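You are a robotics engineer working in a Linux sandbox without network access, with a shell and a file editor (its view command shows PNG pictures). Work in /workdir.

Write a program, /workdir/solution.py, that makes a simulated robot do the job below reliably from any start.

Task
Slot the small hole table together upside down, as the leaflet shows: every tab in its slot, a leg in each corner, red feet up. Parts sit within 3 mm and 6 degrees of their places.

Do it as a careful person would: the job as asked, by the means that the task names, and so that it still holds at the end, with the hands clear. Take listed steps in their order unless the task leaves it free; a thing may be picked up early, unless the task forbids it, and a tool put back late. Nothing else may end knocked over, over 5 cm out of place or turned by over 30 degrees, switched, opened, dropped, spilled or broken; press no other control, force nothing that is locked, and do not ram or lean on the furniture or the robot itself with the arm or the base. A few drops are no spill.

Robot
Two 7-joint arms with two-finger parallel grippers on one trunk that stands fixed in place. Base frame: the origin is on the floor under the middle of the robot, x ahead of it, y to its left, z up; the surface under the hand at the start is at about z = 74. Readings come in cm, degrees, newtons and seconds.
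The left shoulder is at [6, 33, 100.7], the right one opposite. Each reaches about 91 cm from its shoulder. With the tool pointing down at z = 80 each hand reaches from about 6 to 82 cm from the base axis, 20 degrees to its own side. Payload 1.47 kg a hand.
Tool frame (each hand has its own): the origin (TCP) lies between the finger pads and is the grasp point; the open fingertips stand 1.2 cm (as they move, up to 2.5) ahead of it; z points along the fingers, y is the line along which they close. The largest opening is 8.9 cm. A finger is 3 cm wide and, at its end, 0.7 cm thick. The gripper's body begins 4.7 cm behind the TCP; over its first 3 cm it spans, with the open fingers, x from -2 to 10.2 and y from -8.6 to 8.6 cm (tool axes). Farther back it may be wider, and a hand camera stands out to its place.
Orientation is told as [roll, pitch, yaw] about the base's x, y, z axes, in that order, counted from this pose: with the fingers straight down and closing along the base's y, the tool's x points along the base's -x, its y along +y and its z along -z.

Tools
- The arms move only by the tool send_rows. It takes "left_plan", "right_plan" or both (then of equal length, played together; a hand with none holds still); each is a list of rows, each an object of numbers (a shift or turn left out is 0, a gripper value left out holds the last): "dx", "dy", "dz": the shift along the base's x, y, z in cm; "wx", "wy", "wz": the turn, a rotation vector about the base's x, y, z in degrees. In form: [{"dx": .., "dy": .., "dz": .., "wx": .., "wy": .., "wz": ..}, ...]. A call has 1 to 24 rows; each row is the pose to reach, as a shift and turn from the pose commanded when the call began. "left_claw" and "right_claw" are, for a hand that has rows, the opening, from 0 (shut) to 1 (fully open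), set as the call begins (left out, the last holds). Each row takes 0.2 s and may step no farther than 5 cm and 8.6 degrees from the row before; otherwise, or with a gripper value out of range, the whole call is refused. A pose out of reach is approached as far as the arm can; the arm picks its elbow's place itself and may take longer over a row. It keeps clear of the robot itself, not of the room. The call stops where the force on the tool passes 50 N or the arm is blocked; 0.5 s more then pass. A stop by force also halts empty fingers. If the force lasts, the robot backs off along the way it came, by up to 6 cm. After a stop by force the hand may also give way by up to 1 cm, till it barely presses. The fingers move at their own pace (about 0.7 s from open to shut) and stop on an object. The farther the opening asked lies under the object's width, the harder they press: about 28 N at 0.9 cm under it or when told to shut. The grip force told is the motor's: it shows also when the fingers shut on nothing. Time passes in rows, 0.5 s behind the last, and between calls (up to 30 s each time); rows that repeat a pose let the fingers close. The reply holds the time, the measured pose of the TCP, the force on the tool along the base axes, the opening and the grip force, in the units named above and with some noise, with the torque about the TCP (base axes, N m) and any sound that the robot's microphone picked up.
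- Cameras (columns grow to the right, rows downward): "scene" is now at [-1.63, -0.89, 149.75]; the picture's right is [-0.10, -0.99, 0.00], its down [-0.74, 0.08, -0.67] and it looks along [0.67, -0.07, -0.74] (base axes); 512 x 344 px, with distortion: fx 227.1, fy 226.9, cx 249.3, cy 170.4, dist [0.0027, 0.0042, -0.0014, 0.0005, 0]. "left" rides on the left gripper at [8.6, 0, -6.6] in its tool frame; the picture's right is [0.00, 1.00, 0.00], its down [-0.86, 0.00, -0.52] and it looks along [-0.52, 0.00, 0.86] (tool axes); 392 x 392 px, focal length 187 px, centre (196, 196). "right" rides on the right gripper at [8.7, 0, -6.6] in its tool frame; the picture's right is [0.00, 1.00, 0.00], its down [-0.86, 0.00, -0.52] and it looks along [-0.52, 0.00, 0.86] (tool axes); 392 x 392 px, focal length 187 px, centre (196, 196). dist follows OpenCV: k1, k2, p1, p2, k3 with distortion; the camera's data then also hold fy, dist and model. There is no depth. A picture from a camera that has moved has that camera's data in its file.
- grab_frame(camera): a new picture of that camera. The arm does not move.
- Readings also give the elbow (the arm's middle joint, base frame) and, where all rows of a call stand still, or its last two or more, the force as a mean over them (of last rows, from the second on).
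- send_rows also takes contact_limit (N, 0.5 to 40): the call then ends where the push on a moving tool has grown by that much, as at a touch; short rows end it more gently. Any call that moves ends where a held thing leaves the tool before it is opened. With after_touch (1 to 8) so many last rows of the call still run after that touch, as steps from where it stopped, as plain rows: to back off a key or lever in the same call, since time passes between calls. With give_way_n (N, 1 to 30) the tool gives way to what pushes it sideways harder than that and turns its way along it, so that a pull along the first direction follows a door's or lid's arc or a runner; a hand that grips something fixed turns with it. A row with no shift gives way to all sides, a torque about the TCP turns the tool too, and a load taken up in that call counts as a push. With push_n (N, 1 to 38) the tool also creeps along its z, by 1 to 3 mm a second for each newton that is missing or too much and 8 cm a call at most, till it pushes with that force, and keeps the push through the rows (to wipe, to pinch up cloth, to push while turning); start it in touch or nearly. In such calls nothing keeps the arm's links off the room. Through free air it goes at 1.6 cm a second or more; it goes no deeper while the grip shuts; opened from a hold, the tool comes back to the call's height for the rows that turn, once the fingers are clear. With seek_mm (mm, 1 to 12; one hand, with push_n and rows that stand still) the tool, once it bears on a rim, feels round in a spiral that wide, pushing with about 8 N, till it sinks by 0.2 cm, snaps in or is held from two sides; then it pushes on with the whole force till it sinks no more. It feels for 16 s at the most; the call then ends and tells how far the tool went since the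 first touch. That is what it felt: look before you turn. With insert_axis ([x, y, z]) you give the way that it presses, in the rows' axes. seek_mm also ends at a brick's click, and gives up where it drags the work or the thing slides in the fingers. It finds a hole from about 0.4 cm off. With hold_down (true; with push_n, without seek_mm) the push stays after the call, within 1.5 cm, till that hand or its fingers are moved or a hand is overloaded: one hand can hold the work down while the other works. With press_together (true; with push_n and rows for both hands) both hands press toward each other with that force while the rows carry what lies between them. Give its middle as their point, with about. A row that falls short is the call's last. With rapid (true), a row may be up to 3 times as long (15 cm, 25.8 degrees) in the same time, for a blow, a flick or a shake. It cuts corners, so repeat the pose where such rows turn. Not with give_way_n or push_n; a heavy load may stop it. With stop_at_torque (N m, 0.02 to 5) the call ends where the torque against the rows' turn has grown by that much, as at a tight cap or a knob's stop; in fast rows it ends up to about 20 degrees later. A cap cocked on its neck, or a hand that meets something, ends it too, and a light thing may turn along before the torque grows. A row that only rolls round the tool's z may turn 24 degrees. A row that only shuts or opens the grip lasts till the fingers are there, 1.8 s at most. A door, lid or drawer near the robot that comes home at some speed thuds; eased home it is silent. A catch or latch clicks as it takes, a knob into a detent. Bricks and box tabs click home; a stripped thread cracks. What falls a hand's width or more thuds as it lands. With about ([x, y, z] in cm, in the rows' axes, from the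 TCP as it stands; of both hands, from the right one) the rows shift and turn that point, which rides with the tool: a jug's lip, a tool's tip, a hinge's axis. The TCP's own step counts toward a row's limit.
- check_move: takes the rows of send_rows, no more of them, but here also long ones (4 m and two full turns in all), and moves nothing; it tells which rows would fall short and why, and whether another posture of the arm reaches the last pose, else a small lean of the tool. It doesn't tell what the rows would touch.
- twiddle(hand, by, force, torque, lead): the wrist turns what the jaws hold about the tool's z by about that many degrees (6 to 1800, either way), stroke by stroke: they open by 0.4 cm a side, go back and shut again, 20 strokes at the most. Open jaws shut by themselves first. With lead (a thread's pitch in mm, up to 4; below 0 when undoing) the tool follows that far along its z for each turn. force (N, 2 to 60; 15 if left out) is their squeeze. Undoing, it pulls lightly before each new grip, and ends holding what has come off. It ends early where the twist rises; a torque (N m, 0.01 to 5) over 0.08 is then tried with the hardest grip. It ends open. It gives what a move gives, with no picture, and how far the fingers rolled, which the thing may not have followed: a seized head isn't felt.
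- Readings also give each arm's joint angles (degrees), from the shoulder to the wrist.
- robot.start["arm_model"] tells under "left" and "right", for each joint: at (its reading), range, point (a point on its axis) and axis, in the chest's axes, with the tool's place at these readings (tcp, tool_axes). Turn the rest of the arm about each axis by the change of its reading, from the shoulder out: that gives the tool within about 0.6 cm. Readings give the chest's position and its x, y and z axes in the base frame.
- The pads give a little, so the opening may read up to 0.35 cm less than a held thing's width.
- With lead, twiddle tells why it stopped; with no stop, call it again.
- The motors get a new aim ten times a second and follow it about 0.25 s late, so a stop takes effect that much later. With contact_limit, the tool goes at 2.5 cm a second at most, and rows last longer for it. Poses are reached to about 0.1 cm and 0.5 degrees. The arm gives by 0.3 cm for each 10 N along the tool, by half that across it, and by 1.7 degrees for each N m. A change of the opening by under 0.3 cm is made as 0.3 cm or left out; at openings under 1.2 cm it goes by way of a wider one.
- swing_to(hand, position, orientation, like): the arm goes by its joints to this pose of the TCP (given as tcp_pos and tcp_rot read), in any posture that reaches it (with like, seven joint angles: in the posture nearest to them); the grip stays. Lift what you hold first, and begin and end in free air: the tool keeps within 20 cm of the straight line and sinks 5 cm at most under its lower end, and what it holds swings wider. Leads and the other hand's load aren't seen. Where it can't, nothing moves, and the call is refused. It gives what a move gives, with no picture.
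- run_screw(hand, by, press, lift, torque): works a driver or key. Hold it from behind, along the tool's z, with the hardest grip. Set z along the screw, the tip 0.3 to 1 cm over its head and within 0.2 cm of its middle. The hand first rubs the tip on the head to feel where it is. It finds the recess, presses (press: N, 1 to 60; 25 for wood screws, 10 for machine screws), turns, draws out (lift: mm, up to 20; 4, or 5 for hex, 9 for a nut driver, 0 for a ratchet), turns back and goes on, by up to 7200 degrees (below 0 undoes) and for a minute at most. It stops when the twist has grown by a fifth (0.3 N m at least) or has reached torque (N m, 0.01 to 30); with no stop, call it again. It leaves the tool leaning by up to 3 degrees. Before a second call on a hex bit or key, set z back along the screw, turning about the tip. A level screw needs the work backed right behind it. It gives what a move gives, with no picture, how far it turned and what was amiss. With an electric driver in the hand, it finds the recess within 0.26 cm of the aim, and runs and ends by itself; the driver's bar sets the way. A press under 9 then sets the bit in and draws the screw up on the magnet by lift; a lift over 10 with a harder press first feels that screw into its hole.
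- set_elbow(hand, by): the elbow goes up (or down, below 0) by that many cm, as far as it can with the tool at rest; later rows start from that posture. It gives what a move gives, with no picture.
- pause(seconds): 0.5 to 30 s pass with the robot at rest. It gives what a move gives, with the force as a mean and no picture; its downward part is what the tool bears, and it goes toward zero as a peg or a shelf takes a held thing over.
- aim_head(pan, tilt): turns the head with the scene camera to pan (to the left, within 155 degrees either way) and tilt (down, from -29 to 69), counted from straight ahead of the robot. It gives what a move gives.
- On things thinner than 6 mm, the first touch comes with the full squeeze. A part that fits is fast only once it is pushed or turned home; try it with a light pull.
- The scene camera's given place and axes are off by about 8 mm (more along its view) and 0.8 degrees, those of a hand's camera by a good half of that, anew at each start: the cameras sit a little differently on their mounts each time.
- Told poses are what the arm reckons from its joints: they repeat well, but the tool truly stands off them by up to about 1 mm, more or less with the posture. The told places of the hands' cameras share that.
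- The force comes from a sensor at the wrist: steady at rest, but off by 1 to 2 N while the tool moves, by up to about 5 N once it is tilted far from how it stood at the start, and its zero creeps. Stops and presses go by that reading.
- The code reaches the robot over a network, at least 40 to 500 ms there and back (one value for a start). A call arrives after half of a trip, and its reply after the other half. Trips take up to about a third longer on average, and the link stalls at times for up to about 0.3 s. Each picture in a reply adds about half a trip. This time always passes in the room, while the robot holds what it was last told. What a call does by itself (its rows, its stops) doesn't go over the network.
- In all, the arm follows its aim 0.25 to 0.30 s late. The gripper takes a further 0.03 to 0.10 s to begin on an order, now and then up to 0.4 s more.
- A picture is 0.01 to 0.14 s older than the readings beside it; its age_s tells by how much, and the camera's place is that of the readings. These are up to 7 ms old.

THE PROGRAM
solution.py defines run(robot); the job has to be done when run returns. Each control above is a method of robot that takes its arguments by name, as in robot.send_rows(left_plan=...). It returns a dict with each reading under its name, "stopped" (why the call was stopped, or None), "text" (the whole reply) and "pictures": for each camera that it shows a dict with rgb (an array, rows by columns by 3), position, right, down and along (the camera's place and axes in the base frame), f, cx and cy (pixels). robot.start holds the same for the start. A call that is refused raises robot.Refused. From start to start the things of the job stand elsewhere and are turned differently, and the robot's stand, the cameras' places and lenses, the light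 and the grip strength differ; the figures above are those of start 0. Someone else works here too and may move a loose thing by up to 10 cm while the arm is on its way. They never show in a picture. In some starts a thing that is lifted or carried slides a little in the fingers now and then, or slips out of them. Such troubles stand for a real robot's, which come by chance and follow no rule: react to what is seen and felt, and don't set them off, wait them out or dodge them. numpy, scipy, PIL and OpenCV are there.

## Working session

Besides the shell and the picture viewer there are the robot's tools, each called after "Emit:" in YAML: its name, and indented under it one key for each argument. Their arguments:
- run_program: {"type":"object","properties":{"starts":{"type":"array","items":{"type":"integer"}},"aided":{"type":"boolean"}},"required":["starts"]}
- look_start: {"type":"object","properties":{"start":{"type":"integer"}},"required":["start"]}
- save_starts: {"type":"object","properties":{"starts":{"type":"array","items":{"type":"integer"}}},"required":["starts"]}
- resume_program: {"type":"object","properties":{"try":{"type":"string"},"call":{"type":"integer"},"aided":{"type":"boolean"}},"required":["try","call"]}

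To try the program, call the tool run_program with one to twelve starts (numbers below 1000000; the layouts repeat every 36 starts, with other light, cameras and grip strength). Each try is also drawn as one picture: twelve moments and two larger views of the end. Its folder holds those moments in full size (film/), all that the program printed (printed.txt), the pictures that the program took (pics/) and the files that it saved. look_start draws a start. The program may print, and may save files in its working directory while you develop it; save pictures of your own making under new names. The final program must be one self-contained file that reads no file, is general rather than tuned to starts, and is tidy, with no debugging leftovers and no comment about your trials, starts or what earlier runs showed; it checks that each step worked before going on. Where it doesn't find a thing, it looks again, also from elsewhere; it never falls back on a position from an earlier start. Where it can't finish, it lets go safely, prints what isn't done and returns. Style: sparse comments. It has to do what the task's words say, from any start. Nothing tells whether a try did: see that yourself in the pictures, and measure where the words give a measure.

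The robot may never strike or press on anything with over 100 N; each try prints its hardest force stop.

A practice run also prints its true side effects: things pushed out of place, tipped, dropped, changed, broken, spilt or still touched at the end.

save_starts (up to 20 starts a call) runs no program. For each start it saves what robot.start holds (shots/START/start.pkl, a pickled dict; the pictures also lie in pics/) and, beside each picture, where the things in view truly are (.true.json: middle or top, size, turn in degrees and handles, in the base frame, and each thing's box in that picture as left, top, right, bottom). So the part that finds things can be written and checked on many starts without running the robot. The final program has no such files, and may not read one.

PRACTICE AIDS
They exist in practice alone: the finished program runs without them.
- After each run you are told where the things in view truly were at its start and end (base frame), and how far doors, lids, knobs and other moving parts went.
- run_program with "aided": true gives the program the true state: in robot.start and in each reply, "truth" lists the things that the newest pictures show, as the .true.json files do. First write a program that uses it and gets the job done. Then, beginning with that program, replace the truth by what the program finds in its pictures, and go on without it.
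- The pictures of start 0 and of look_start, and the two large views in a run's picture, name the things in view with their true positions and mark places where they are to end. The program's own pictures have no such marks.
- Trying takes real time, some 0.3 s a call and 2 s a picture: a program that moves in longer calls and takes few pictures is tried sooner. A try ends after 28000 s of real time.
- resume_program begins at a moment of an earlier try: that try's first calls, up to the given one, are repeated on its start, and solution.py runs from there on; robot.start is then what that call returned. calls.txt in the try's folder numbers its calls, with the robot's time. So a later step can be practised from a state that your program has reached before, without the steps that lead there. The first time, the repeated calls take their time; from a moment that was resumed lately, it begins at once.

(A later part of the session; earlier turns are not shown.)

View /workdir/v/a.png

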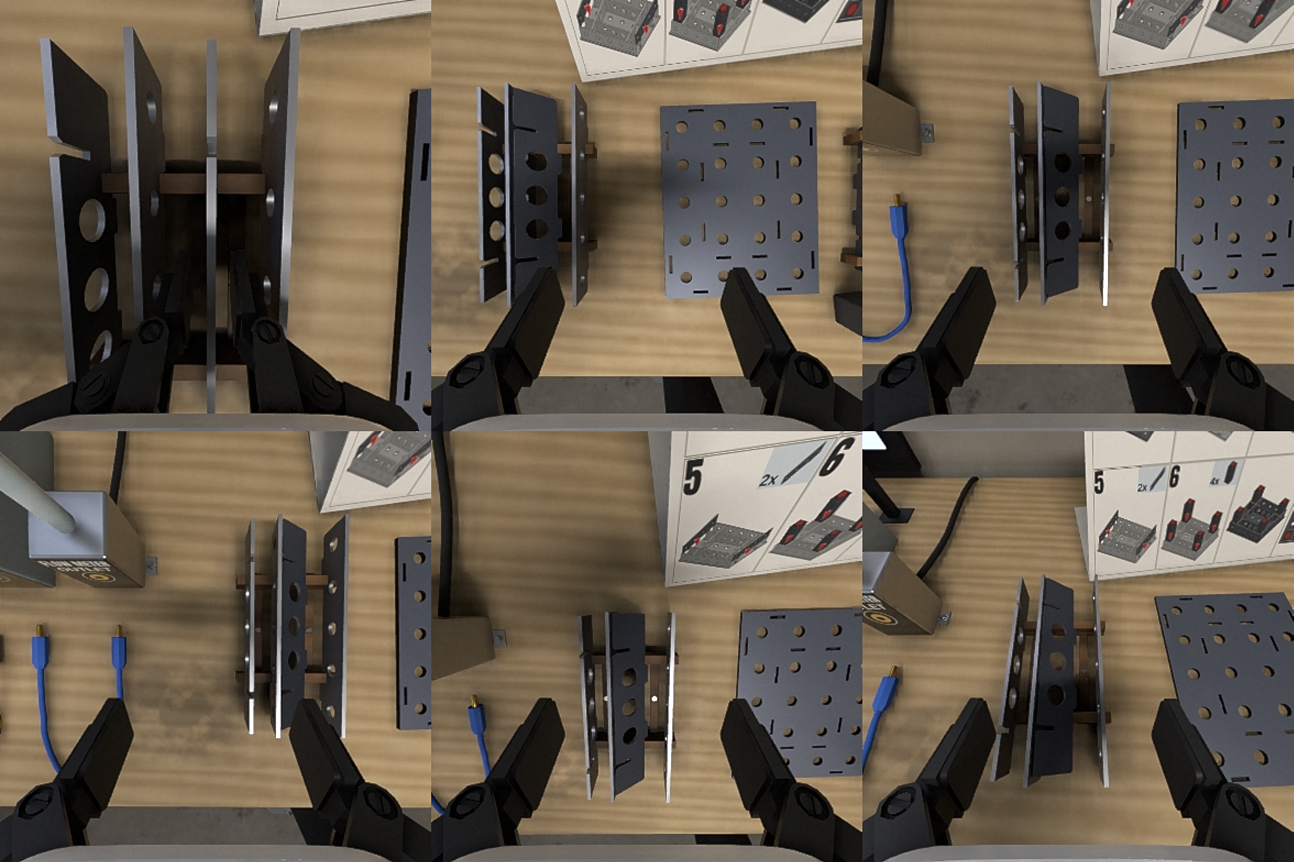

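```bash
cd /workdir && wc -l src/*.py && cat src/31_job.py
```

```text
   270 src/00_head.py
   379 src/10_vision.py
   151 src/11_stray.py
   182 src/20_arm.py
   104 src/25_grasps.py
   255 src/30_scene.py
   703 src/31_job.py
  2044 total


# ---------------------------------------------------------------- the job

STIFFNESS = 21.0
PATIENCE = 24

# Heights above its seat at which a part may catch on something. It rests on the first
# when it is set down 1 cm nearer the plate's middle along the axes in ASIDE.
RIMS = {'long rib': (0.5,), 'cross rib': (4.5, 2.25, 0.5), 'long apron': (5.0, 4.5, 0.5),
        'short apron': (5.0, 4.5, 0.5), 'leg': (4.5,)}
ASIDE = {'long rib': (0, 1), 'cross rib': (1, 1), 'long apron': (0, 1), 'short apron': (1, 0), 'leg': (1, 1)}


class DeadEnd(Exception):
    """The job can't be finished."""


def search_patterns():
    """Sweeps across a part's seat, as shifts and turns, that widen until it finds its way in."""
    for x, turn, reach in ((0, 0, 0.2), (0.1, 0, 0.2), (-0.1, 0, 0.2), (0, 0.6, 0.2), (0, -0.6, 0.2),
                           (0.2, 0, 0.3), (-0.2, 0, 0.3), (0.1, 0.6, 0.3), (-0.1, -0.6, 0.3),
                           (0.1, -0.6, 0.3), (-0.1, 0.6, 0.3), (0.3, 0, 0.3), (-0.3, 0, 0.3)):
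        yield [frame(x, 0, 0.3, turn)] + [frame(x, y * reach, 0, turn) for y in (0, 0.5, 1, 0.5, 0, -0.5, -1, -0.5, 0)]


class Job(Scene):
    def __init__(self, robot):
        super().__init__([Hand(robot, side) for side in ('left', 'right')])
        self.robot = robot
        self.busy = self.hands[0]
        self.doubt = None
        self.done = False
        self.moves = collections.Counter()
        self.chance = np.random.default_rng(0)

    # Moving about

    def holder(self):
        return next((hand for hand in self.hands if hand.held), None)

    def around(self, hand):
        """All that a hand might meet."""
        return self.obstacles() + [TABLE_TOP] + [b for other in self.hands if other is not hand for b in other.boxes()]

    def use(self, hand):
        """Sends every other empty hand out of the way, and unwinds an arm that needs it."""
        for other in self.hands:
            if not other.held and (other.cramped() or other is not hand and not other.at(other.home)):
                self.travel(other, other.home, FULL_OPENING)
                if other.cramped():
                    log('   UNWIND', other.side, other.joints)
                    other.swing(other.home, self.around(other))
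        self.busy = hand or self.busy

    def travel(self, hand, goal, opening=None):
        """Up, across and down. A load passes as low as it can, an empty hand above all parts."""
        obstacles = self.around(hand)
        across, lowest = np.hypot(*(goal - hand.pose)[:2, 3]), min(hand.pose[2, 3], goal[2, 3])
        if across < (2 if hand.held else 0.6) and np.linalg.norm(turn_between(hand.pose, goal)) < 3:
            obstacles = []
        elif across > 10 and not hand.held:
            lowest = max(lowest, TABLE + 16)
        for z in np.arange(lowest, TABLE + 35, 1).tolist() + [TABLE + 35]:
            start, end = at_least(hand.pose, z), at_least(goal, z)
            if all(clearance(hand.boxes(pose), obstacles) > 1 for pose in [start] + hand.way(start, end, 2)):
                break
        if distance(hand.pose, start) > 0.1 and not hand.move(start, step=3):
            raise Trouble('the hand met something on its way up')
        through = hand.move(end, opening=opening)
        if through and not hand.at(end) and (hand.cramped() or not hand.at(end, 3)):
            hs(hand, '   SWING to %s joints %s from' % (show(end), hand.joints))
            high = TABLE + self.chance.uniform(26, 34)
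            hand.move(at_least(hand.pose, high))
            hand.swing(at_least(end, high), self.around(hand))
            through = hand.move(end)
        if through and hand.at(end) and distance(end, goal) > 0.1:
            through = hand.move(goal, step=2.5, contact_limit=12)
        if not (through and hand.at(goal)):
            hs(hand, '   SHORT of %s joints %s at' % (show(goal), hand.joints))
            raise Trouble('the hand could not get to where it was going')

    def withdraw(self):
        """Takes the hands out of whatever they are among."""
        for hand in sorted(self.hands, key=lambda hand: bool(hand.held)):
            if hand.pose[2, 3] < TABLE + 24:
                hand.move(hand.pose, opening=max(2.2, hand.width + 1))
                clear = shifted(hand.pose, *6 * way_out(hand.pose))
                hand.move(clear, at_least(clear, TABLE + 18), step=2)

    def look_at(self, hand, target, yaw=180, tilt=25, away=28):
        pose = hand.viewpoint(np.maximum(target, (40, -60, 0)), yaw, tilt, away)
        if pose is None:
            return []
        self.use(hand)
        self.travel(hand, at_least(pose, TABLE + (26 if hand.held else 16)), FULL_OPENING)
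        view = hand.look()
        view.blockers += [hand.load().box] if hand.held else []
        return [view]

    def look_around(self, spot, away=25):
        """Views of a spot from above and from several sides."""
        hand = self.holder() or min(self.hands, key=lambda hand: abs(hand.shoulder[1] - spot[1]))
        target = np.r_[spot[:2], TABLE + 3]
        return [view for x, y, tilt in ((0, -11, 30), (0, 0, 25), (0, 11, 30), (10, 0, 20), (0, 0, 55))
                for view in self.look_at(hand, target + (x, y, 0), 180, tilt, away)]

    def glance(self, hand, pose):
        """A view from beside and above a pose of the hand."""
        self.travel(hand, max((shifted(pose, *side * pose[:2, 1], 10) for side in (-8, 8)), key=hand.reserve), 2.2)
        hand.rest()
        return hand.look()

    # Finding the kit

    def unfold(self):
        for hand in self.hands:
            above = at_least(hand.pose, hand.home[2, 3])
            hand.move(above, frame(*hand.home[:3, 3], *angles(above)), opening=FULL_OPENING)
        for hand in self.hands:
            hand.swing(hand.home, self.around(hand))

    def plate_guesses(self):
        for pan in (0, 25, -25):
            self.use(None)
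            self.robot.aim_head(pan=pan, tilt=45)
            view = View(self.robot.grab_frame(camera='scene')['pictures']['scene'])
            area = Area((30, 95), (-50, 50), 0.4)
            yield area.search([view], PLATE_TOP, top_outline('plate'), range(0, 180, 3), 1, 2)[0][0]
        for y in (0, 20, -20):
            yield frame(60, y, TABLE)

    def calibrate(self, hand):
        """Views of the plate from all round, which also tell how the hand's camera sits."""
        for _ in range(3):
            views, plates = [], []
            for x, y, turn, tilt, away in ((0, 0, 0, 30, 30), (0, 0, -90, 30, 27), (0, 0, -50, 0, 27),
                                           (-4, 0, 45, 15, 28), (-8, 8, 0, 10, 34), (0, 14, 0, 30, 28)):
                target = self.plate.pose[:3, 3] + (x, y * hand.outward, 0)
                for view in self.look_at(hand, target, 180 + turn * hand.outward, tilt, away):
                    views.append(view)
                    plates.append(find_plate([view], Area.around(self.plate.pose, 16), spread=(1, 1, 1, 5, 1, 1)))
                if not any(plates):
                    return []
            plates = [plate for plate in plates if plate]
            mount, self.plate, support = calibrate(plates)
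            log('mount', mount, show(self.plate.pose), support, len(plates))
            if len(plates) >= 4 and support > 0.75:
                hand.mount[:] = mount
                return views
            self.plate = Part('plate', frame(*plates[-1].pose[:2, 3], PLATE_TOP, heading(plates[-1].pose)))
        return []

    def survey(self):
        self.unfold()
        for guess in self.plate_guesses():
            self.plate, views = Part('plate', guess), []
            for hand in self.hands:
                seen = self.calibrate(hand)
                if not seen:
                    break
                views += seen
                for x, y, tilt, away in ((0, 28, 30, 28), (6, 28, 35, 42), (-14, 28, 10, 36), (-20, 8, 20, 32)):
                    views += self.look_at(hand, self.plate.pose[:3, 3] + (x, y * hand.outward, 0), 180, tilt, away)
            else:
                break
        else:
            raise DeadEnd('the plate was not found')
        legs = find_standing_legs(views)
        strips = find_upright_strips(views, Area.around(self.plate.pose, 45), TABLE + RACK_TOP, STRIPS, 20,
                                     [leg.box for leg in legs])
        self.slots = [Part(strip.kind, strip.pose) for strip in strips]
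        for kind, places in STEPS.items():
            found = sorted((part for part in legs + strips if part.kind == kind), key=lambda part: -part.support)
            self.loose += found[:len(places)]
            self.missing += [Part(kind, self.plate.pose) for _ in places[len(found):]]
        self.map_table(views)
        log(*[f'{p.kind} {show(p.pose)[:4]} {p.support:.2f}' for p in self.loose], 'missing', [p.kind for p in self.missing])
        keep('survey', dict(views=[slim(v) for v in views], room=self.room))

    def follow_plate(self, views):
        """Updates the plate from views. Returns whether they showed it."""
        blockers = [part.box for part in self.loose + [hand.load() for hand in self.hands if hand.held]]
        plate = refine(self.plate, views, blockers, (0.5, 0.5, 0.03, 3, 0, 0), fitted=self.fitted)
        log('   plate', show(plate.pose)[:4], round(plate.support, 2), plate.count)
        if plate.support < 0.65 or plate.count < 40:
            plate = find_plate(views, Area.around(self.plate.pose, 28), blockers, fitted=self.fitted,
                               yaws=heading(self.plate.pose) + np.arange(-60, 61, 2))
            log('   PLATE SEARCHED', plate and show(plate.pose))
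        if plate:
            self.plate = Part('plate', shifted(plate.pose, z=PLATE_TOP - plate.pose[2, 3]))
        return bool(plate)

    def review(self, views, spot):
        """Counts the loose parts near a spot as missing if they don't show where they were."""
        for part in list(self.loose):
            if np.linalg.norm((part.centre - spot)[:2]) < 20:
                spread = (0.3, 0.3, 0.03, 3, 0, 3 * (part.kind != 'leg')) if part.upright else (0.3, 0.3, 0.3, 2, 2, 2)
                seen = refit(part, views, self.obstacles(part), spread)
                log('   review', part.kind, show(inverse(part.pose) @ seen.pose), round(seen.support, 2), seen.count)
                if seen.support > 0.55:
                    part.pose = seen.pose
                elif sum(len(sight.edges) for sight in seen.sights) > 100:
                    self.loose.remove(part)
                    self.missing.append(part)

    def recognise(self, views, spot):
        """Finds as many of the missing parts as show near a spot."""
        while self.missing:
            found = []
            for kind in sorted({part.kind for part in self.missing}):
                hints = [part for part in self.missing + self.slots if part.kind == kind]
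                found += Stray(kind, views, self.parts(), self.on_table).find(spot, hints)
                keep('search%04d' % self.robot.n, dict(views=[slim(v) for v in views], known=[bare(p) for p in self.parts()], kind=kind, spot=spot, hints=[bare(p) for p in hints], area=self.area.__dict__, room=self.room))
            found = [part for part in found if clearance([part.box], self.walls + self.obstacles()) > -1.5]
            part = max(found, key=lambda part: part.merit, default=None)
            log('   FOUND', part and (part.kind, show(part.pose), round(part.support, 2), round(float(part.merit), 2)))
            if part is None:
                return
            self.account_for(part)
            self.loose.append(part)

    def account_for(self, part):
        self.missing.remove(min((lost for lost in self.missing if lost.kind == part.kind),
                                key=lambda lost: distance(lost.pose, part.pose)))

    def look_over(self, views, seats=SEATS):
        """Squares the views with the plate, and tells by them which seats are filled and which strips lean."""
        for view in views:
            seen = refine(self.plate, [view], [part.box for part in self.loose], (0.15, 0.15, 0.15, 0.3, 0.3, 0.3),
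                          (3, 2, 1.5), self.fitted)
            if seen.count > 150:
                view.told = self.plate.pose @ inverse(seen.pose) @ view.told
        for seat in seats:
            part, booked = seat.on(self.plate.pose), seat in self.fitted
            sought = any(lost.kind == part.kind for lost in self.missing)
            seen = (booked or sought) and presence(part, views, self.obstacles(part))
            if seen:
                likeness, lean = seen
                log('   check' if booked and likeness > 0.45 and abs(lean) < 2 and len(seats) > 1 else '   CHECK', part.kind, booked, round(likeness, 2), lean)
                if booked and likeness < 0.3:
                    self.fitted.remove(seat)
                    self.missing.append(part)
                elif not booked and likeness > 0.35:
                    self.fitted.append(seat)
                    self.account_for(part)
                self.crooked = [other for other in self.crooked if other is not seat]
                if seat in self.fitted and abs(lean) > 3:
                    self.crooked.append(seat)

    def take_stock(self, spot):
        """Looks round a spot, and then farther afield, until the plate and all parts are accounted for."""
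        grid = self.area.points[8::28, 8::28].reshape(-1, 2)
        grid = [np.r_[point, TABLE] for point in grid[self.on_table(grid)] if np.linalg.norm(point) < 95]
        plate_seen = False
        for away in (25, 33):
            visited, places = [], [spot]
            while places:
                views = self.look_around(places[0], away)
                visited.append(places[0])
                if views:
                    plate_seen |= self.follow_plate(views)
                    if plate_seen and np.linalg.norm((places[0] - self.plate.centre)[:2]) < 16:
                        self.look_over(views)
                    self.review(views, places[0])
                    self.recognise(views, places[0])
                wanted = [self.plate] * (not plate_seen) + self.missing
                if not wanted:
                    return
                places = sorted([wanted[0].centre] + grid, key=lambda place: np.linalg.norm(place - wanted[0].centre))
                places = [place for place in places if np.linalg.norm((visited - place)[:, :2], axis=1).min() > 8]
        raise DeadEnd(f'a {wanted[0].kind} was not found')

    # Handling

    def sight(self, part, pose, view, spread):
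        """The part's pose, nearest to the given one, as a view shows it."""
        seen = refit(Part(part.kind, pose), [view], self.obstacles(part), spread)
        log('   seen', show(inverse(pose) @ seen.pose), round(seen.support, 2), seen.count)
< truncated lines 289-401 >
...3] > 0, -1, 1) * ASIDE[kind]
        landing = shifted(seat, x, y, RIMS[kind][0])
        height = 1.6 if kind == 'leg' else 3.2
        self.line_up(hand, shifted(landing, z=height))
        if not self.set_down(hand, height + 1):
            raise Trouble(f'the {kind} touched nothing')
        level = (self.plate.pose @ landing)[2, 3]
        if kind != 'leg' and abs(hand.load().pose[2, 3] - level) > 0.2:
            # A firmer push turns a strip that hangs askew until it rests on both sides.
            self.set_down(hand, 3.5, 11)
        log('   SAG', round(hand.load().pose[2, 3] - level, 2))
        hand.held.pose = inverse(hand.pose) @ shifted(hand.load().pose, z=level - hand.load().pose[2, 3])
        hand.move(shifted(hand.pose, z=0.7))

    def feel_in(self, hand, target):
        """Lowers the part into its seat under a light load, sweeping it wherever it catches."""
        kind, free, patterns = hand.held.kind, hand.force, search_patterns()
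        to_hand, offset, aim = inverse(hand.held.pose), frame(), RIMS[kind][0] + 0.7
        home, caught = 0.2, False
        outward = np.sign((target - self.plate.pose)[:3, 3] @ target[:3, 1]) * ('apron' in kind)

        def pose(height, shift):
            return target @ frame(y=0.2 * outward * (height > 1), z=height) @ shift @ to_hand

        hand.move(pose(aim, offset))
        for _ in range(50):
            height, load = hand.load().pose[2, 3] - target[2, 3], hand.force[2] - free[2]
            log('     ', show(inverse(target) @ hand.load().pose @ frame(z=-5)) + [0, 0, 5, 0, 0, 0], 'F', (hand.force - free) @ target[:3, :3], 'aim', round(aim, 2), (hand.stopped or '')[:30])
            if load < 3:
                stops = [rim + gap for rim in RIMS[kind] for gap in (0.25, -0.25) if rim + gap < aim - 0.2]
                lower = max(stops + [0.15]) if aim > 0.5 else aim - (5.5 - load) / STIFFNESS
                if lower < -1.2:
                    break
                poses = [pose(z, offset) for z in np.linspace(aim, lower, int((aim - lower) / 0.5) + 2)[1:]]
                through = hand.play(poses + poses[-1:], **({'contact_limit': 12} if aim - lower > 0.6 else {}))
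                aim = lower if through else hand.load().pose[2, 3] - target[2, 3]
            elif height < home:
                return height > -0.3
            elif load > 10:
                aim += (load - 5.5) / STIFFNESS
                hand.play([pose(aim, offset)] * 2)
            else:
                sweep = next(patterns, None)
                if sweep is None:
                    break
                if height < 0.8 and not caught:
                    home, caught = min(home, height - 0.3), True
                offset = sweep[-1]
                hand.play([pose(aim, shift) for shift in sweep + [offset]])
        return False

    def fit_part(self, seat, plan):
        hand, kind = plan.hand, seat.kind
        place = nearest_alike(kind, seat.pose, inverse(self.plate.pose) @ plan.end)
        # Legs that are in already leave a strip no room to be set down beside its seat.
        crowded = kind != 'leg' and any(other.kind == 'leg' for other in self.fitted)
        if not hand.held:
            self.take(plan)
        for _ in range(3):
            if not crowded:
                self.sound(hand, place)
            self.line_up(hand, shifted(place, *place[:2, 3] * 0.04 * crowded, RIMS[kind][0] + 0.7))
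            if self.feel_in(hand, self.plate.pose @ place):
                break
            log('   RETRY')
            height = (hand.load().pose - self.plate.pose @ place)[2, 3]
            hand.move(shifted(hand.pose, z=RIMS[kind][0] + 1.6 - height), step=1)
        else:
            raise Trouble(f'the {kind} did not go into its seat')
        self.fitted.append(seat)
        log('   FITTED', kind)
        release = hand.pose
        self.let_go(hand)
        views = [self.glance(hand, release)]
        if not self.follow_plate(views):
            raise Trouble('the plate did not show')
        self.look_over(views, [seat])

    def park(self, plan):
        """Carries out a plan that ends on the bare table."""
        hand, kind = plan.hand, plan.part.kind
        log('park at', show(plan.end))
        if not hand.held:
            self.take(plan)
        self.travel(hand, shifted(plan.end, z=4) @ inverse(hand.held.pose))
        if not self.set_down(hand, 5.5, 4 if kind == 'leg' else 10):
            self.room[np.linalg.norm(self.area.points - hand.load().centre[:2], axis=2) < 4] = 0
            raise Trouble(f'the {kind} touched nothing')
        part = Part(kind, plan.end)
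        (self.loose if part.upright else self.missing).append(part)
        self.let_go(hand)

    def set_aside(self, hand):
        """Sets down the part that a hand holds: on the table, or for want of room on the plate."""
        part, ways = hand.load(), [present_hold(hand)]
        plan = None if by_edges(hand.grasp) else self.parking_plan(ways) or self.parking_plan(ways, look_ahead=False)
        plan = plan or self.parking_plan(ways, 90, look_ahead=False) or self.parking_plan(ways, 135, look_ahead=False)
        if plan:
            return self.park(plan)
        self.travel(hand, shifted(hand.pose, *self.plate.centre + (0, 0, 20) - part.centre))
        if not self.set_down(hand, 21):
            raise Trouble(f'the {part.kind} touched nothing')
        self.missing.append(self.let_go(hand))

    def hand_over(self, way, offer):
        """Picks up a flat strip by its edges and passes it to the other hand."""
        giver, kind = way.hand, way.part.kind
        log('hand over at', show(offer.part.pose))
        self.take(way)
        self.travel(giver, offer.part.pose @ inverse(giver.held.pose))
        giver.rest()
        if self.check_grip(giver, giver.look()) < 0.45:
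            raise Trouble(f'the {kind} swung round in the fingers')
        self.grasp(offer._replace(part=giver.load(), start=nearest_alike(kind, giver.load().pose, offer.start)))
        giver.held = None
        giver.grip(way.grasp.opening)
        giver.move(giver.pose @ frame(z=9), step=1.5)
        self.use(offer.hand)
        if kind == self.due() and not self.crooked and not any(map(self.astray, self.loose)):
            seat, plan = self.pairing([[present_hold(offer.hand)]], self.open_seats(kind), self.plate.pose)[1][0]
            if plan and not plan.blocking:
                self.fit_part(seat, plan)

    def varied(self, grasps):
        """Grasps in an order that changes more, the longer the work has been stuck."""
        spread = max(0, self.moves[len(self.fitted)] - 3) / 2
        return [grasp._replace(cost=grasp.cost + spread * self.chance.random()) for grasp in grasps]

    def rescue(self, part):
        """One move toward getting a part to stand on the bare table, within reach."""
        log('RESCUE', part.kind, show(part.pose))
        if clearance([part.box], self.obstacles(part)) < -1.5:
            self.loose.remove(part)
            return self.missing.append(part)
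        ways, flat = (self.ways_to_hold(part, self.varied(grasps(part.kind))) for grasps in (rescue_grasps, edge_grasps))
        moves = [(way.merit - 4, self.make_room, way) for way in flat + ways if way.blocking]
        for way in [way for way in flat if not way.blocking][:6]:
            offer = self.handover_plan(way)
            if offer:
                moves.append((way.merit - 3, self.hand_over, way, offer))
                break
        for options, roll, detour in ((ways, 0, 0), (flat, 90, 7), (ways, 90 if part.kind == 'leg' else 135, 6)):
            if options and all(move[0] < options[0].merit - detour for move in moves):
                plan = self.parking_plan(options, roll)
                moves += [(plan.merit - detour, self.park, plan)] if plan else []
        shoving = -8 - self.moves[len(self.fitted)]
        if all(move[0] < shoving for move in moves):
            plan = self.shove_plan(part, self.chance)
            moves += [(shoving, self.shove, part, *plan)] if plan else []
        if not moves:
            raise Trouble(f'the fingers had no room at a {part.kind}')
        _, move, *arguments = max(moves, key=lambda move: move[0])
        move(*arguments)

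    def shove(self, part, hand, pose, shift):
        """Draws a part along under the closed fingertips."""
        log('SHOVE', hand.side, show(pose), shift[:2, 3])
        self.use(hand)
        self.travel(hand, shifted(pose, z=2), 0)
        if self.set_down(hand, 3, 3):
            hand.move(shifted(hand.pose, z=-0.3))
            hs(hand, '   pressed')
            start = hand.pose
            hand.play(hand.way(hand.aim, shift @ hand.aim, 0.5), contact_limit=15)
            hs(hand, '   shoved')
            part.pose = shifted(part.pose, *(hand.pose - start)[:2, 3])
        hand.move(shifted(hand.pose, z=3), step=1)
        self.doubt = part.centre

    def make_room(self, plan):
        """Moves a leg that stands in the way of a plan."""
        poses = [plan.start @ plan.grasp.pose] + ([] if plan.end is None else [plan.end @ plan.grasp.hold])
        self.clear_away(plan.blocking[0], np.vstack([carried(pose, gripper_boxes(plan.grasp.opening)) for pose in poses]))

    def clear_away(self, leg, keep_clear):
        plan = self.parking_plan(self.ways_to_hold(leg), keep_clear=keep_clear, look_ahead=False)
        if plan is None:
            raise Trouble('a leg stood in the way')
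        self.park(plan)

    def straighten(self, seat):
        """Closes the fingers on a strip that leans in its slots."""
        ways = self.ways_to_hold(seat.on(self.plate.pose), self.varied(straightening_grasps()))
        log('STRAIGHTEN', seat.kind, len(ways))
        if not ways:
            raise Trouble(f'a {seat.kind} leaned where no hand could get at it')
        hand, grasp = ways[0].hand, ways[0].grasp
        if ways[0].blocking:
            return self.make_room(ways[0])
        place = inverse(self.plate.pose) @ ways[0].start @ grasp.pose
        self.use(hand)
        self.travel(hand, shifted(self.plate.pose @ place, z=5), grasp.opening)
        hand.rest()
        if not self.follow_plate([hand.look()]):
            raise Trouble('the plate did not show')
        self.travel(hand, self.plate.pose @ place)
        hand.grip(0)
        self.draw_off(hand, grasp)
        self.doubt = self.plate.centre

    def drag_plate(self, goal):
        """Draws the plate along by a strip that stands in it."""
        log('drag to', show(goal)[:4])
        shift = (goal - self.plate.pose)[:2, 3]
        ways = [way._replace(merit=way.merit + way.hand.ease(shifted(way.start @ way.grasp.hold, *shift)))
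                for part in self.assembly() if part.kind in STRIPS for way in self.ways_to_hold(part)]
        plan = max(ways, key=lambda way: way.merit, default=None)
        if plan is None or plan.merit == -np.inf:
            raise Trouble('the plate could not be drawn nearer')
        if plan.blocking:
            return self.make_room(plan)
        hand = plan.hand
        self.grasp(plan)
        try:
            end = shifted(hand.aim, *shift, -0.1)
            eased = shifted(end, *-0.2 * shift / np.linalg.norm(shift))
            hand.play(hand.way(hand.aim, end, 0.8) + [end, end, eased, eased])
            hs(hand, '   dragged')
            self.plate = Part('plate', shifted(self.plate.pose, *(hand.load().pose - plan.part.pose)[:2, 3]))
            self.let_go(hand)
        except Slipped:
            raise Trouble('the plate was not drawn along') from None
        if not self.follow_plate([hand.look()]):
            raise Trouble('the plate did not show')

    # The steps

    def advance(self, kind):
        """Fits a part of that kind, or makes a move that this needs first."""
        parts, seats = [part for part in self.loose if part.kind == kind], self.open_seats(kind)
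        pairs = self.pairing([self.ways_to_hold(part) for part in parts], seats, self.plate.pose)[1]
        pairs = [(seat, plan) for seat, plan in pairs if plan]
        if not pairs:
            return self.rescue(parts[0])
        seat, plan = max(pairs, key=lambda pair: pair[1].merit)
        if plan.blocking:
            return self.make_room(plan)
        self.fit_part(seat, plan)

    def check_work(self):
        views = self.look_around(self.plate.centre)
        if not self.follow_plate(views):
            raise Trouble('the plate did not show')
        self.look_over(views)
        keep('final', dict(views=[slim(v) for v in views], plate=self.plate.pose))
        self.done = not (self.missing or self.crooked)

    def step(self):
        if self.doubt is not None or self.missing:
            self.withdraw()
            self.take_stock(self.missing[0].centre if self.missing else self.doubt)
            self.doubt = None
        checkpoint(self)
        if self.holder():
            return self.unload()
        for part in self.loose:
            if self.astray(part):
                return self.rescue(part)
        if self.crooked:
            return self.straighten(self.crooked[0])
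        if self.due() is None:
            return self.check_work()
        goal = self.working_place()
        if distance(goal, self.plate.pose) > 1:
            corridor = self.corridor(goal)
            for leg in self.loose_legs():
                if clearance(corridor, [leg.box]) < 2:
                    return self.clear_away(leg, corridor)
            if self.fitted:
                return self.drag_plate(goal)
        self.advance(self.due())

    def work(self):
        last = 'no move brought it further'
        while not self.done:
            self.moves[len(self.fitted)] += 1
            if self.moves[len(self.fitted)] > PATIENCE:
                raise DeadEnd(last)
            try:
                self.step() if self.area else self.survey()
            except (Trouble, self.robot.Refused) as trouble:
                log('TROUBLE', trouble)
                print('Setback:', trouble)
                last, self.doubt = str(trouble), self.busy.pose[:3, 3]
                if isinstance(trouble, Slipped):
                    self.missing.append(trouble.part)

    def leave(self):
        """Sets down whatever is held and takes the hands clear."""
        for move in (self.withdraw, self.unload, self.withdraw, lambda: self.use(None)):
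            try:
                move()
            except (Trouble, DeadEnd, self.robot.Refused) as trouble:
                print('Setback:', trouble)

    def unload(self):
        if self.holder():
            self.set_aside(self.holder())


def run(robot):
    job = make_job(robot)
    try:
        job.work()
    except DeadEnd as reason:
        log('GAVE UP', reason)
        undone = [f'{len(job.open_seats(kind))} x {kind}' for kind in STEPS if job.open_seats(kind)]
        print(f'Not done: {", ".join(undone) or "the last check"} ({reason}).')
    else:
        log('DONE')
        print('The table is assembled.')
    job.leave()
```

```bash
cd /workdir && sed -n 286,404p src/31_job.py
```

```text
        """Brings the open fingers round a part, looking at it on the way in. Returns the part's pose."""
        part, hand, pose, grasp = plan.part, plan.hand, plan.start, plan.grasp
        spread = [0.4, 0.4, 0.01, 3, 0, 0] if part.upright else [0.3, 0.3, 0.2, 1.5, 1.5, 1.5]
        self.use(hand)
        if grasp.width == STRIP_THICK:
            # The hand will see the strip edge on, which tells little of its place along its length.
            spread[0] = 0.02
            if part.upright:
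                pose = self.sight(part, pose, self.glance(hand, pose @ grasp.pose), (0.4, 0.4, 0.01, 3, 0, 2))
        for away in (6, 0):
            for _ in range(3):
                goal = shifted(pose @ grasp.pose, *away * way_out(pose @ grasp.pose))
                if away:
                    self.travel(hand, goal, grasp.opening)
                elif not hand.move(goal, step=2.5, contact_limit=8) and distance(hand.pose, goal) > 0.6:
                    hs(hand, '   met')
                    raise Trouble(f'the fingers met something beside the {part.kind}')
                hand.rest()
                pose, before = self.sight(part, pose, hand.look(), spread), pose
                if distance(pose, before) < (0.3 if away else 0.2):
                    break
        return pose

    def grasp(self, plan):
        part, hand, grasp = plan.part, plan.hand, plan.grasp
        log('take', part.kind, hand.side, show(plan.start), 'grasp', show(grasp.pose), 'merit', round(plan.merit, 1))
        self.failed.append(plan.start @ grasp.pose)
        pose = self.approach(plan)
        if by_edges(grasp) and not hand.move(hand.pose @ frame(z=-1.4), step=0.15, contact_limit=3):
            hand.move(hand.pose @ frame(z=0.1))
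        free = hand.force
        hand.grip(0)
        for _ in range(2):
            sideways = (hand.force - free) @ hand.pose[:3, 1]
            hs(hand, '   gripped %.1f' % sideways)
            if abs(sideways) > 3 and not by_edges(grasp):
                hand.move(hand.pose @ frame(y=np.sign(sideways) * 0.2), opening=grasp.width + 1)
                hand.grip(0)
        offset = inverse(hand.pose) @ pose @ grasp.pose
        if hand.width > grasp.width + 0.1 and not np.allclose(grasp.pose, grasp.hold):
            # The part needs room to turn into line with the fingers.
            hand.move(shifted(hand.pose, *1.2 * way_out(hand.pose)), step=0.4)
            hs(hand, '   eased')
        if abs(hand.width - grasp.width) > min(0.7, 0.6 * grasp.width):
            raise Trouble(f'the fingers missed the {part.kind}')
        self.failed.pop()
        hand.held = Part(part.kind, frame(offset[0, 3], 0, offset[2, 3], tilt=angles(offset)[1]) @ inverse(grasp.hold))
        hand.grasp = grasp

    def take(self, plan):
        hand = plan.hand
        self.grasp(plan)
        self.loose.remove(plan.part)
        if not hand.move(shifted(hand.pose, *2 * way_out(hand.pose)), step=1, contact_limit=20):
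            self.loose.append(self.let_go(hand))
            raise Trouble(f'the {plan.part.kind} did not come free')

    def let_go(self, hand):
        part, hand.held = hand.load(), None
        self.draw_off(hand, hand.grasp)
        return part

    def draw_off(self, hand, grasp):
        """Opens and backs away. A strip is first left to stop swaying between the barely open fingers."""
        if grasp.width == STRIP_THICK:
            hand.grip(0.8)
            hand.rest(1.5)
        hand.grip(grasp.width + 1.4)
        hand.move(shifted(hand.pose, *4.5 * way_out(hand.pose)), step=1.5)

    def set_down(self, hand, depth, force=4):
        """Lowers the hand gently, by depth at most. Returns whether it touched."""
        touched = not hand.move(shifted(hand.pose, z=-depth), step=0.15, contact_limit=force)
        hs(hand, '   down')
        return touched

    def check_grip(self, hand, view):
        """Updates the held part's place in the fingers from the hand's own picture."""
        spread, reaches = (0.03, 0.05, 0.02, 0.3, 0.1, 0.02), (4, 3, 2, 1.5)
        if hand.held.kind == 'leg':
            spread, reaches = (0.3, 0.05, 0.05, 0.5, 0.5, 0.2), (8, 5, 3, 2, 1.5)
        elif by_edges(hand.grasp):
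            spread, reaches = (0.4, 0.2, 0.1, 4, 0.5, 3), (8, 5, 3, 2, 1.5)
        seen = refine(hand.load(), [view], (), spread, reaches)
        log('   grip', show(inverse(hand.load().pose) @ seen.pose), round(seen.support, 2), seen.count)
        hand.held.pose = inverse(hand.pose) @ seen.pose
        return seen.support

    def line_up(self, hand, place):
        """Holds the part at a place that is counted from the plate, going by the camera."""
        for _ in range(4):
            self.travel(hand, self.plate.pose @ place @ inverse(hand.held.pose))
            hand.rest()
            view = hand.look()
            self.check_grip(hand, view)
            stash(self, hand, view)
            if not self.follow_plate([view]):
                raise Trouble('the plate did not show')
            log('   miss', show(inverse(self.plate.pose @ place) @ hand.load().pose))
            if distance(self.plate.pose @ place, hand.load().pose) < 0.35:
                return
        raise Trouble(f'the {hand.held.kind} could not be lined up')

    def sound(self, hand, seat):
        """Sets the part down beside its seat to feel how low it hangs in the fingers."""
        kind = hand.held.kind
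        x, y = np.where(seat[:2, 3] > 0, -1, 1) * ASIDE[kind]
        landing = shifted(seat, x, y, RIMS[kind][0])
        height = 1.6 if kind == 'leg' else 3.2
        self.line_up(hand, shifted(landing, z=height))
        if not self.set_down(hand, height + 1):
            raise Trouble(f'the {kind} touched nothing')
        level = (self.plate.pose @ landing)[2, 3]
        if kind != 'leg' and abs(hand.load().pose[2, 3] - level) > 0.2:
            # A firmer push turns a strip that hangs askew until it rests on both sides.
            self.set_down(hand, 3.5, 11)
        log('   SAG', round(hand.load().pose[2, 3] - level, 2))
        hand.held.pose = inverse(hand.pose) @ shifted(hand.load().pose, z=level - hand.load().pose[2, 3])
        hand.move(shifted(hand.pose, z=0.7))
```

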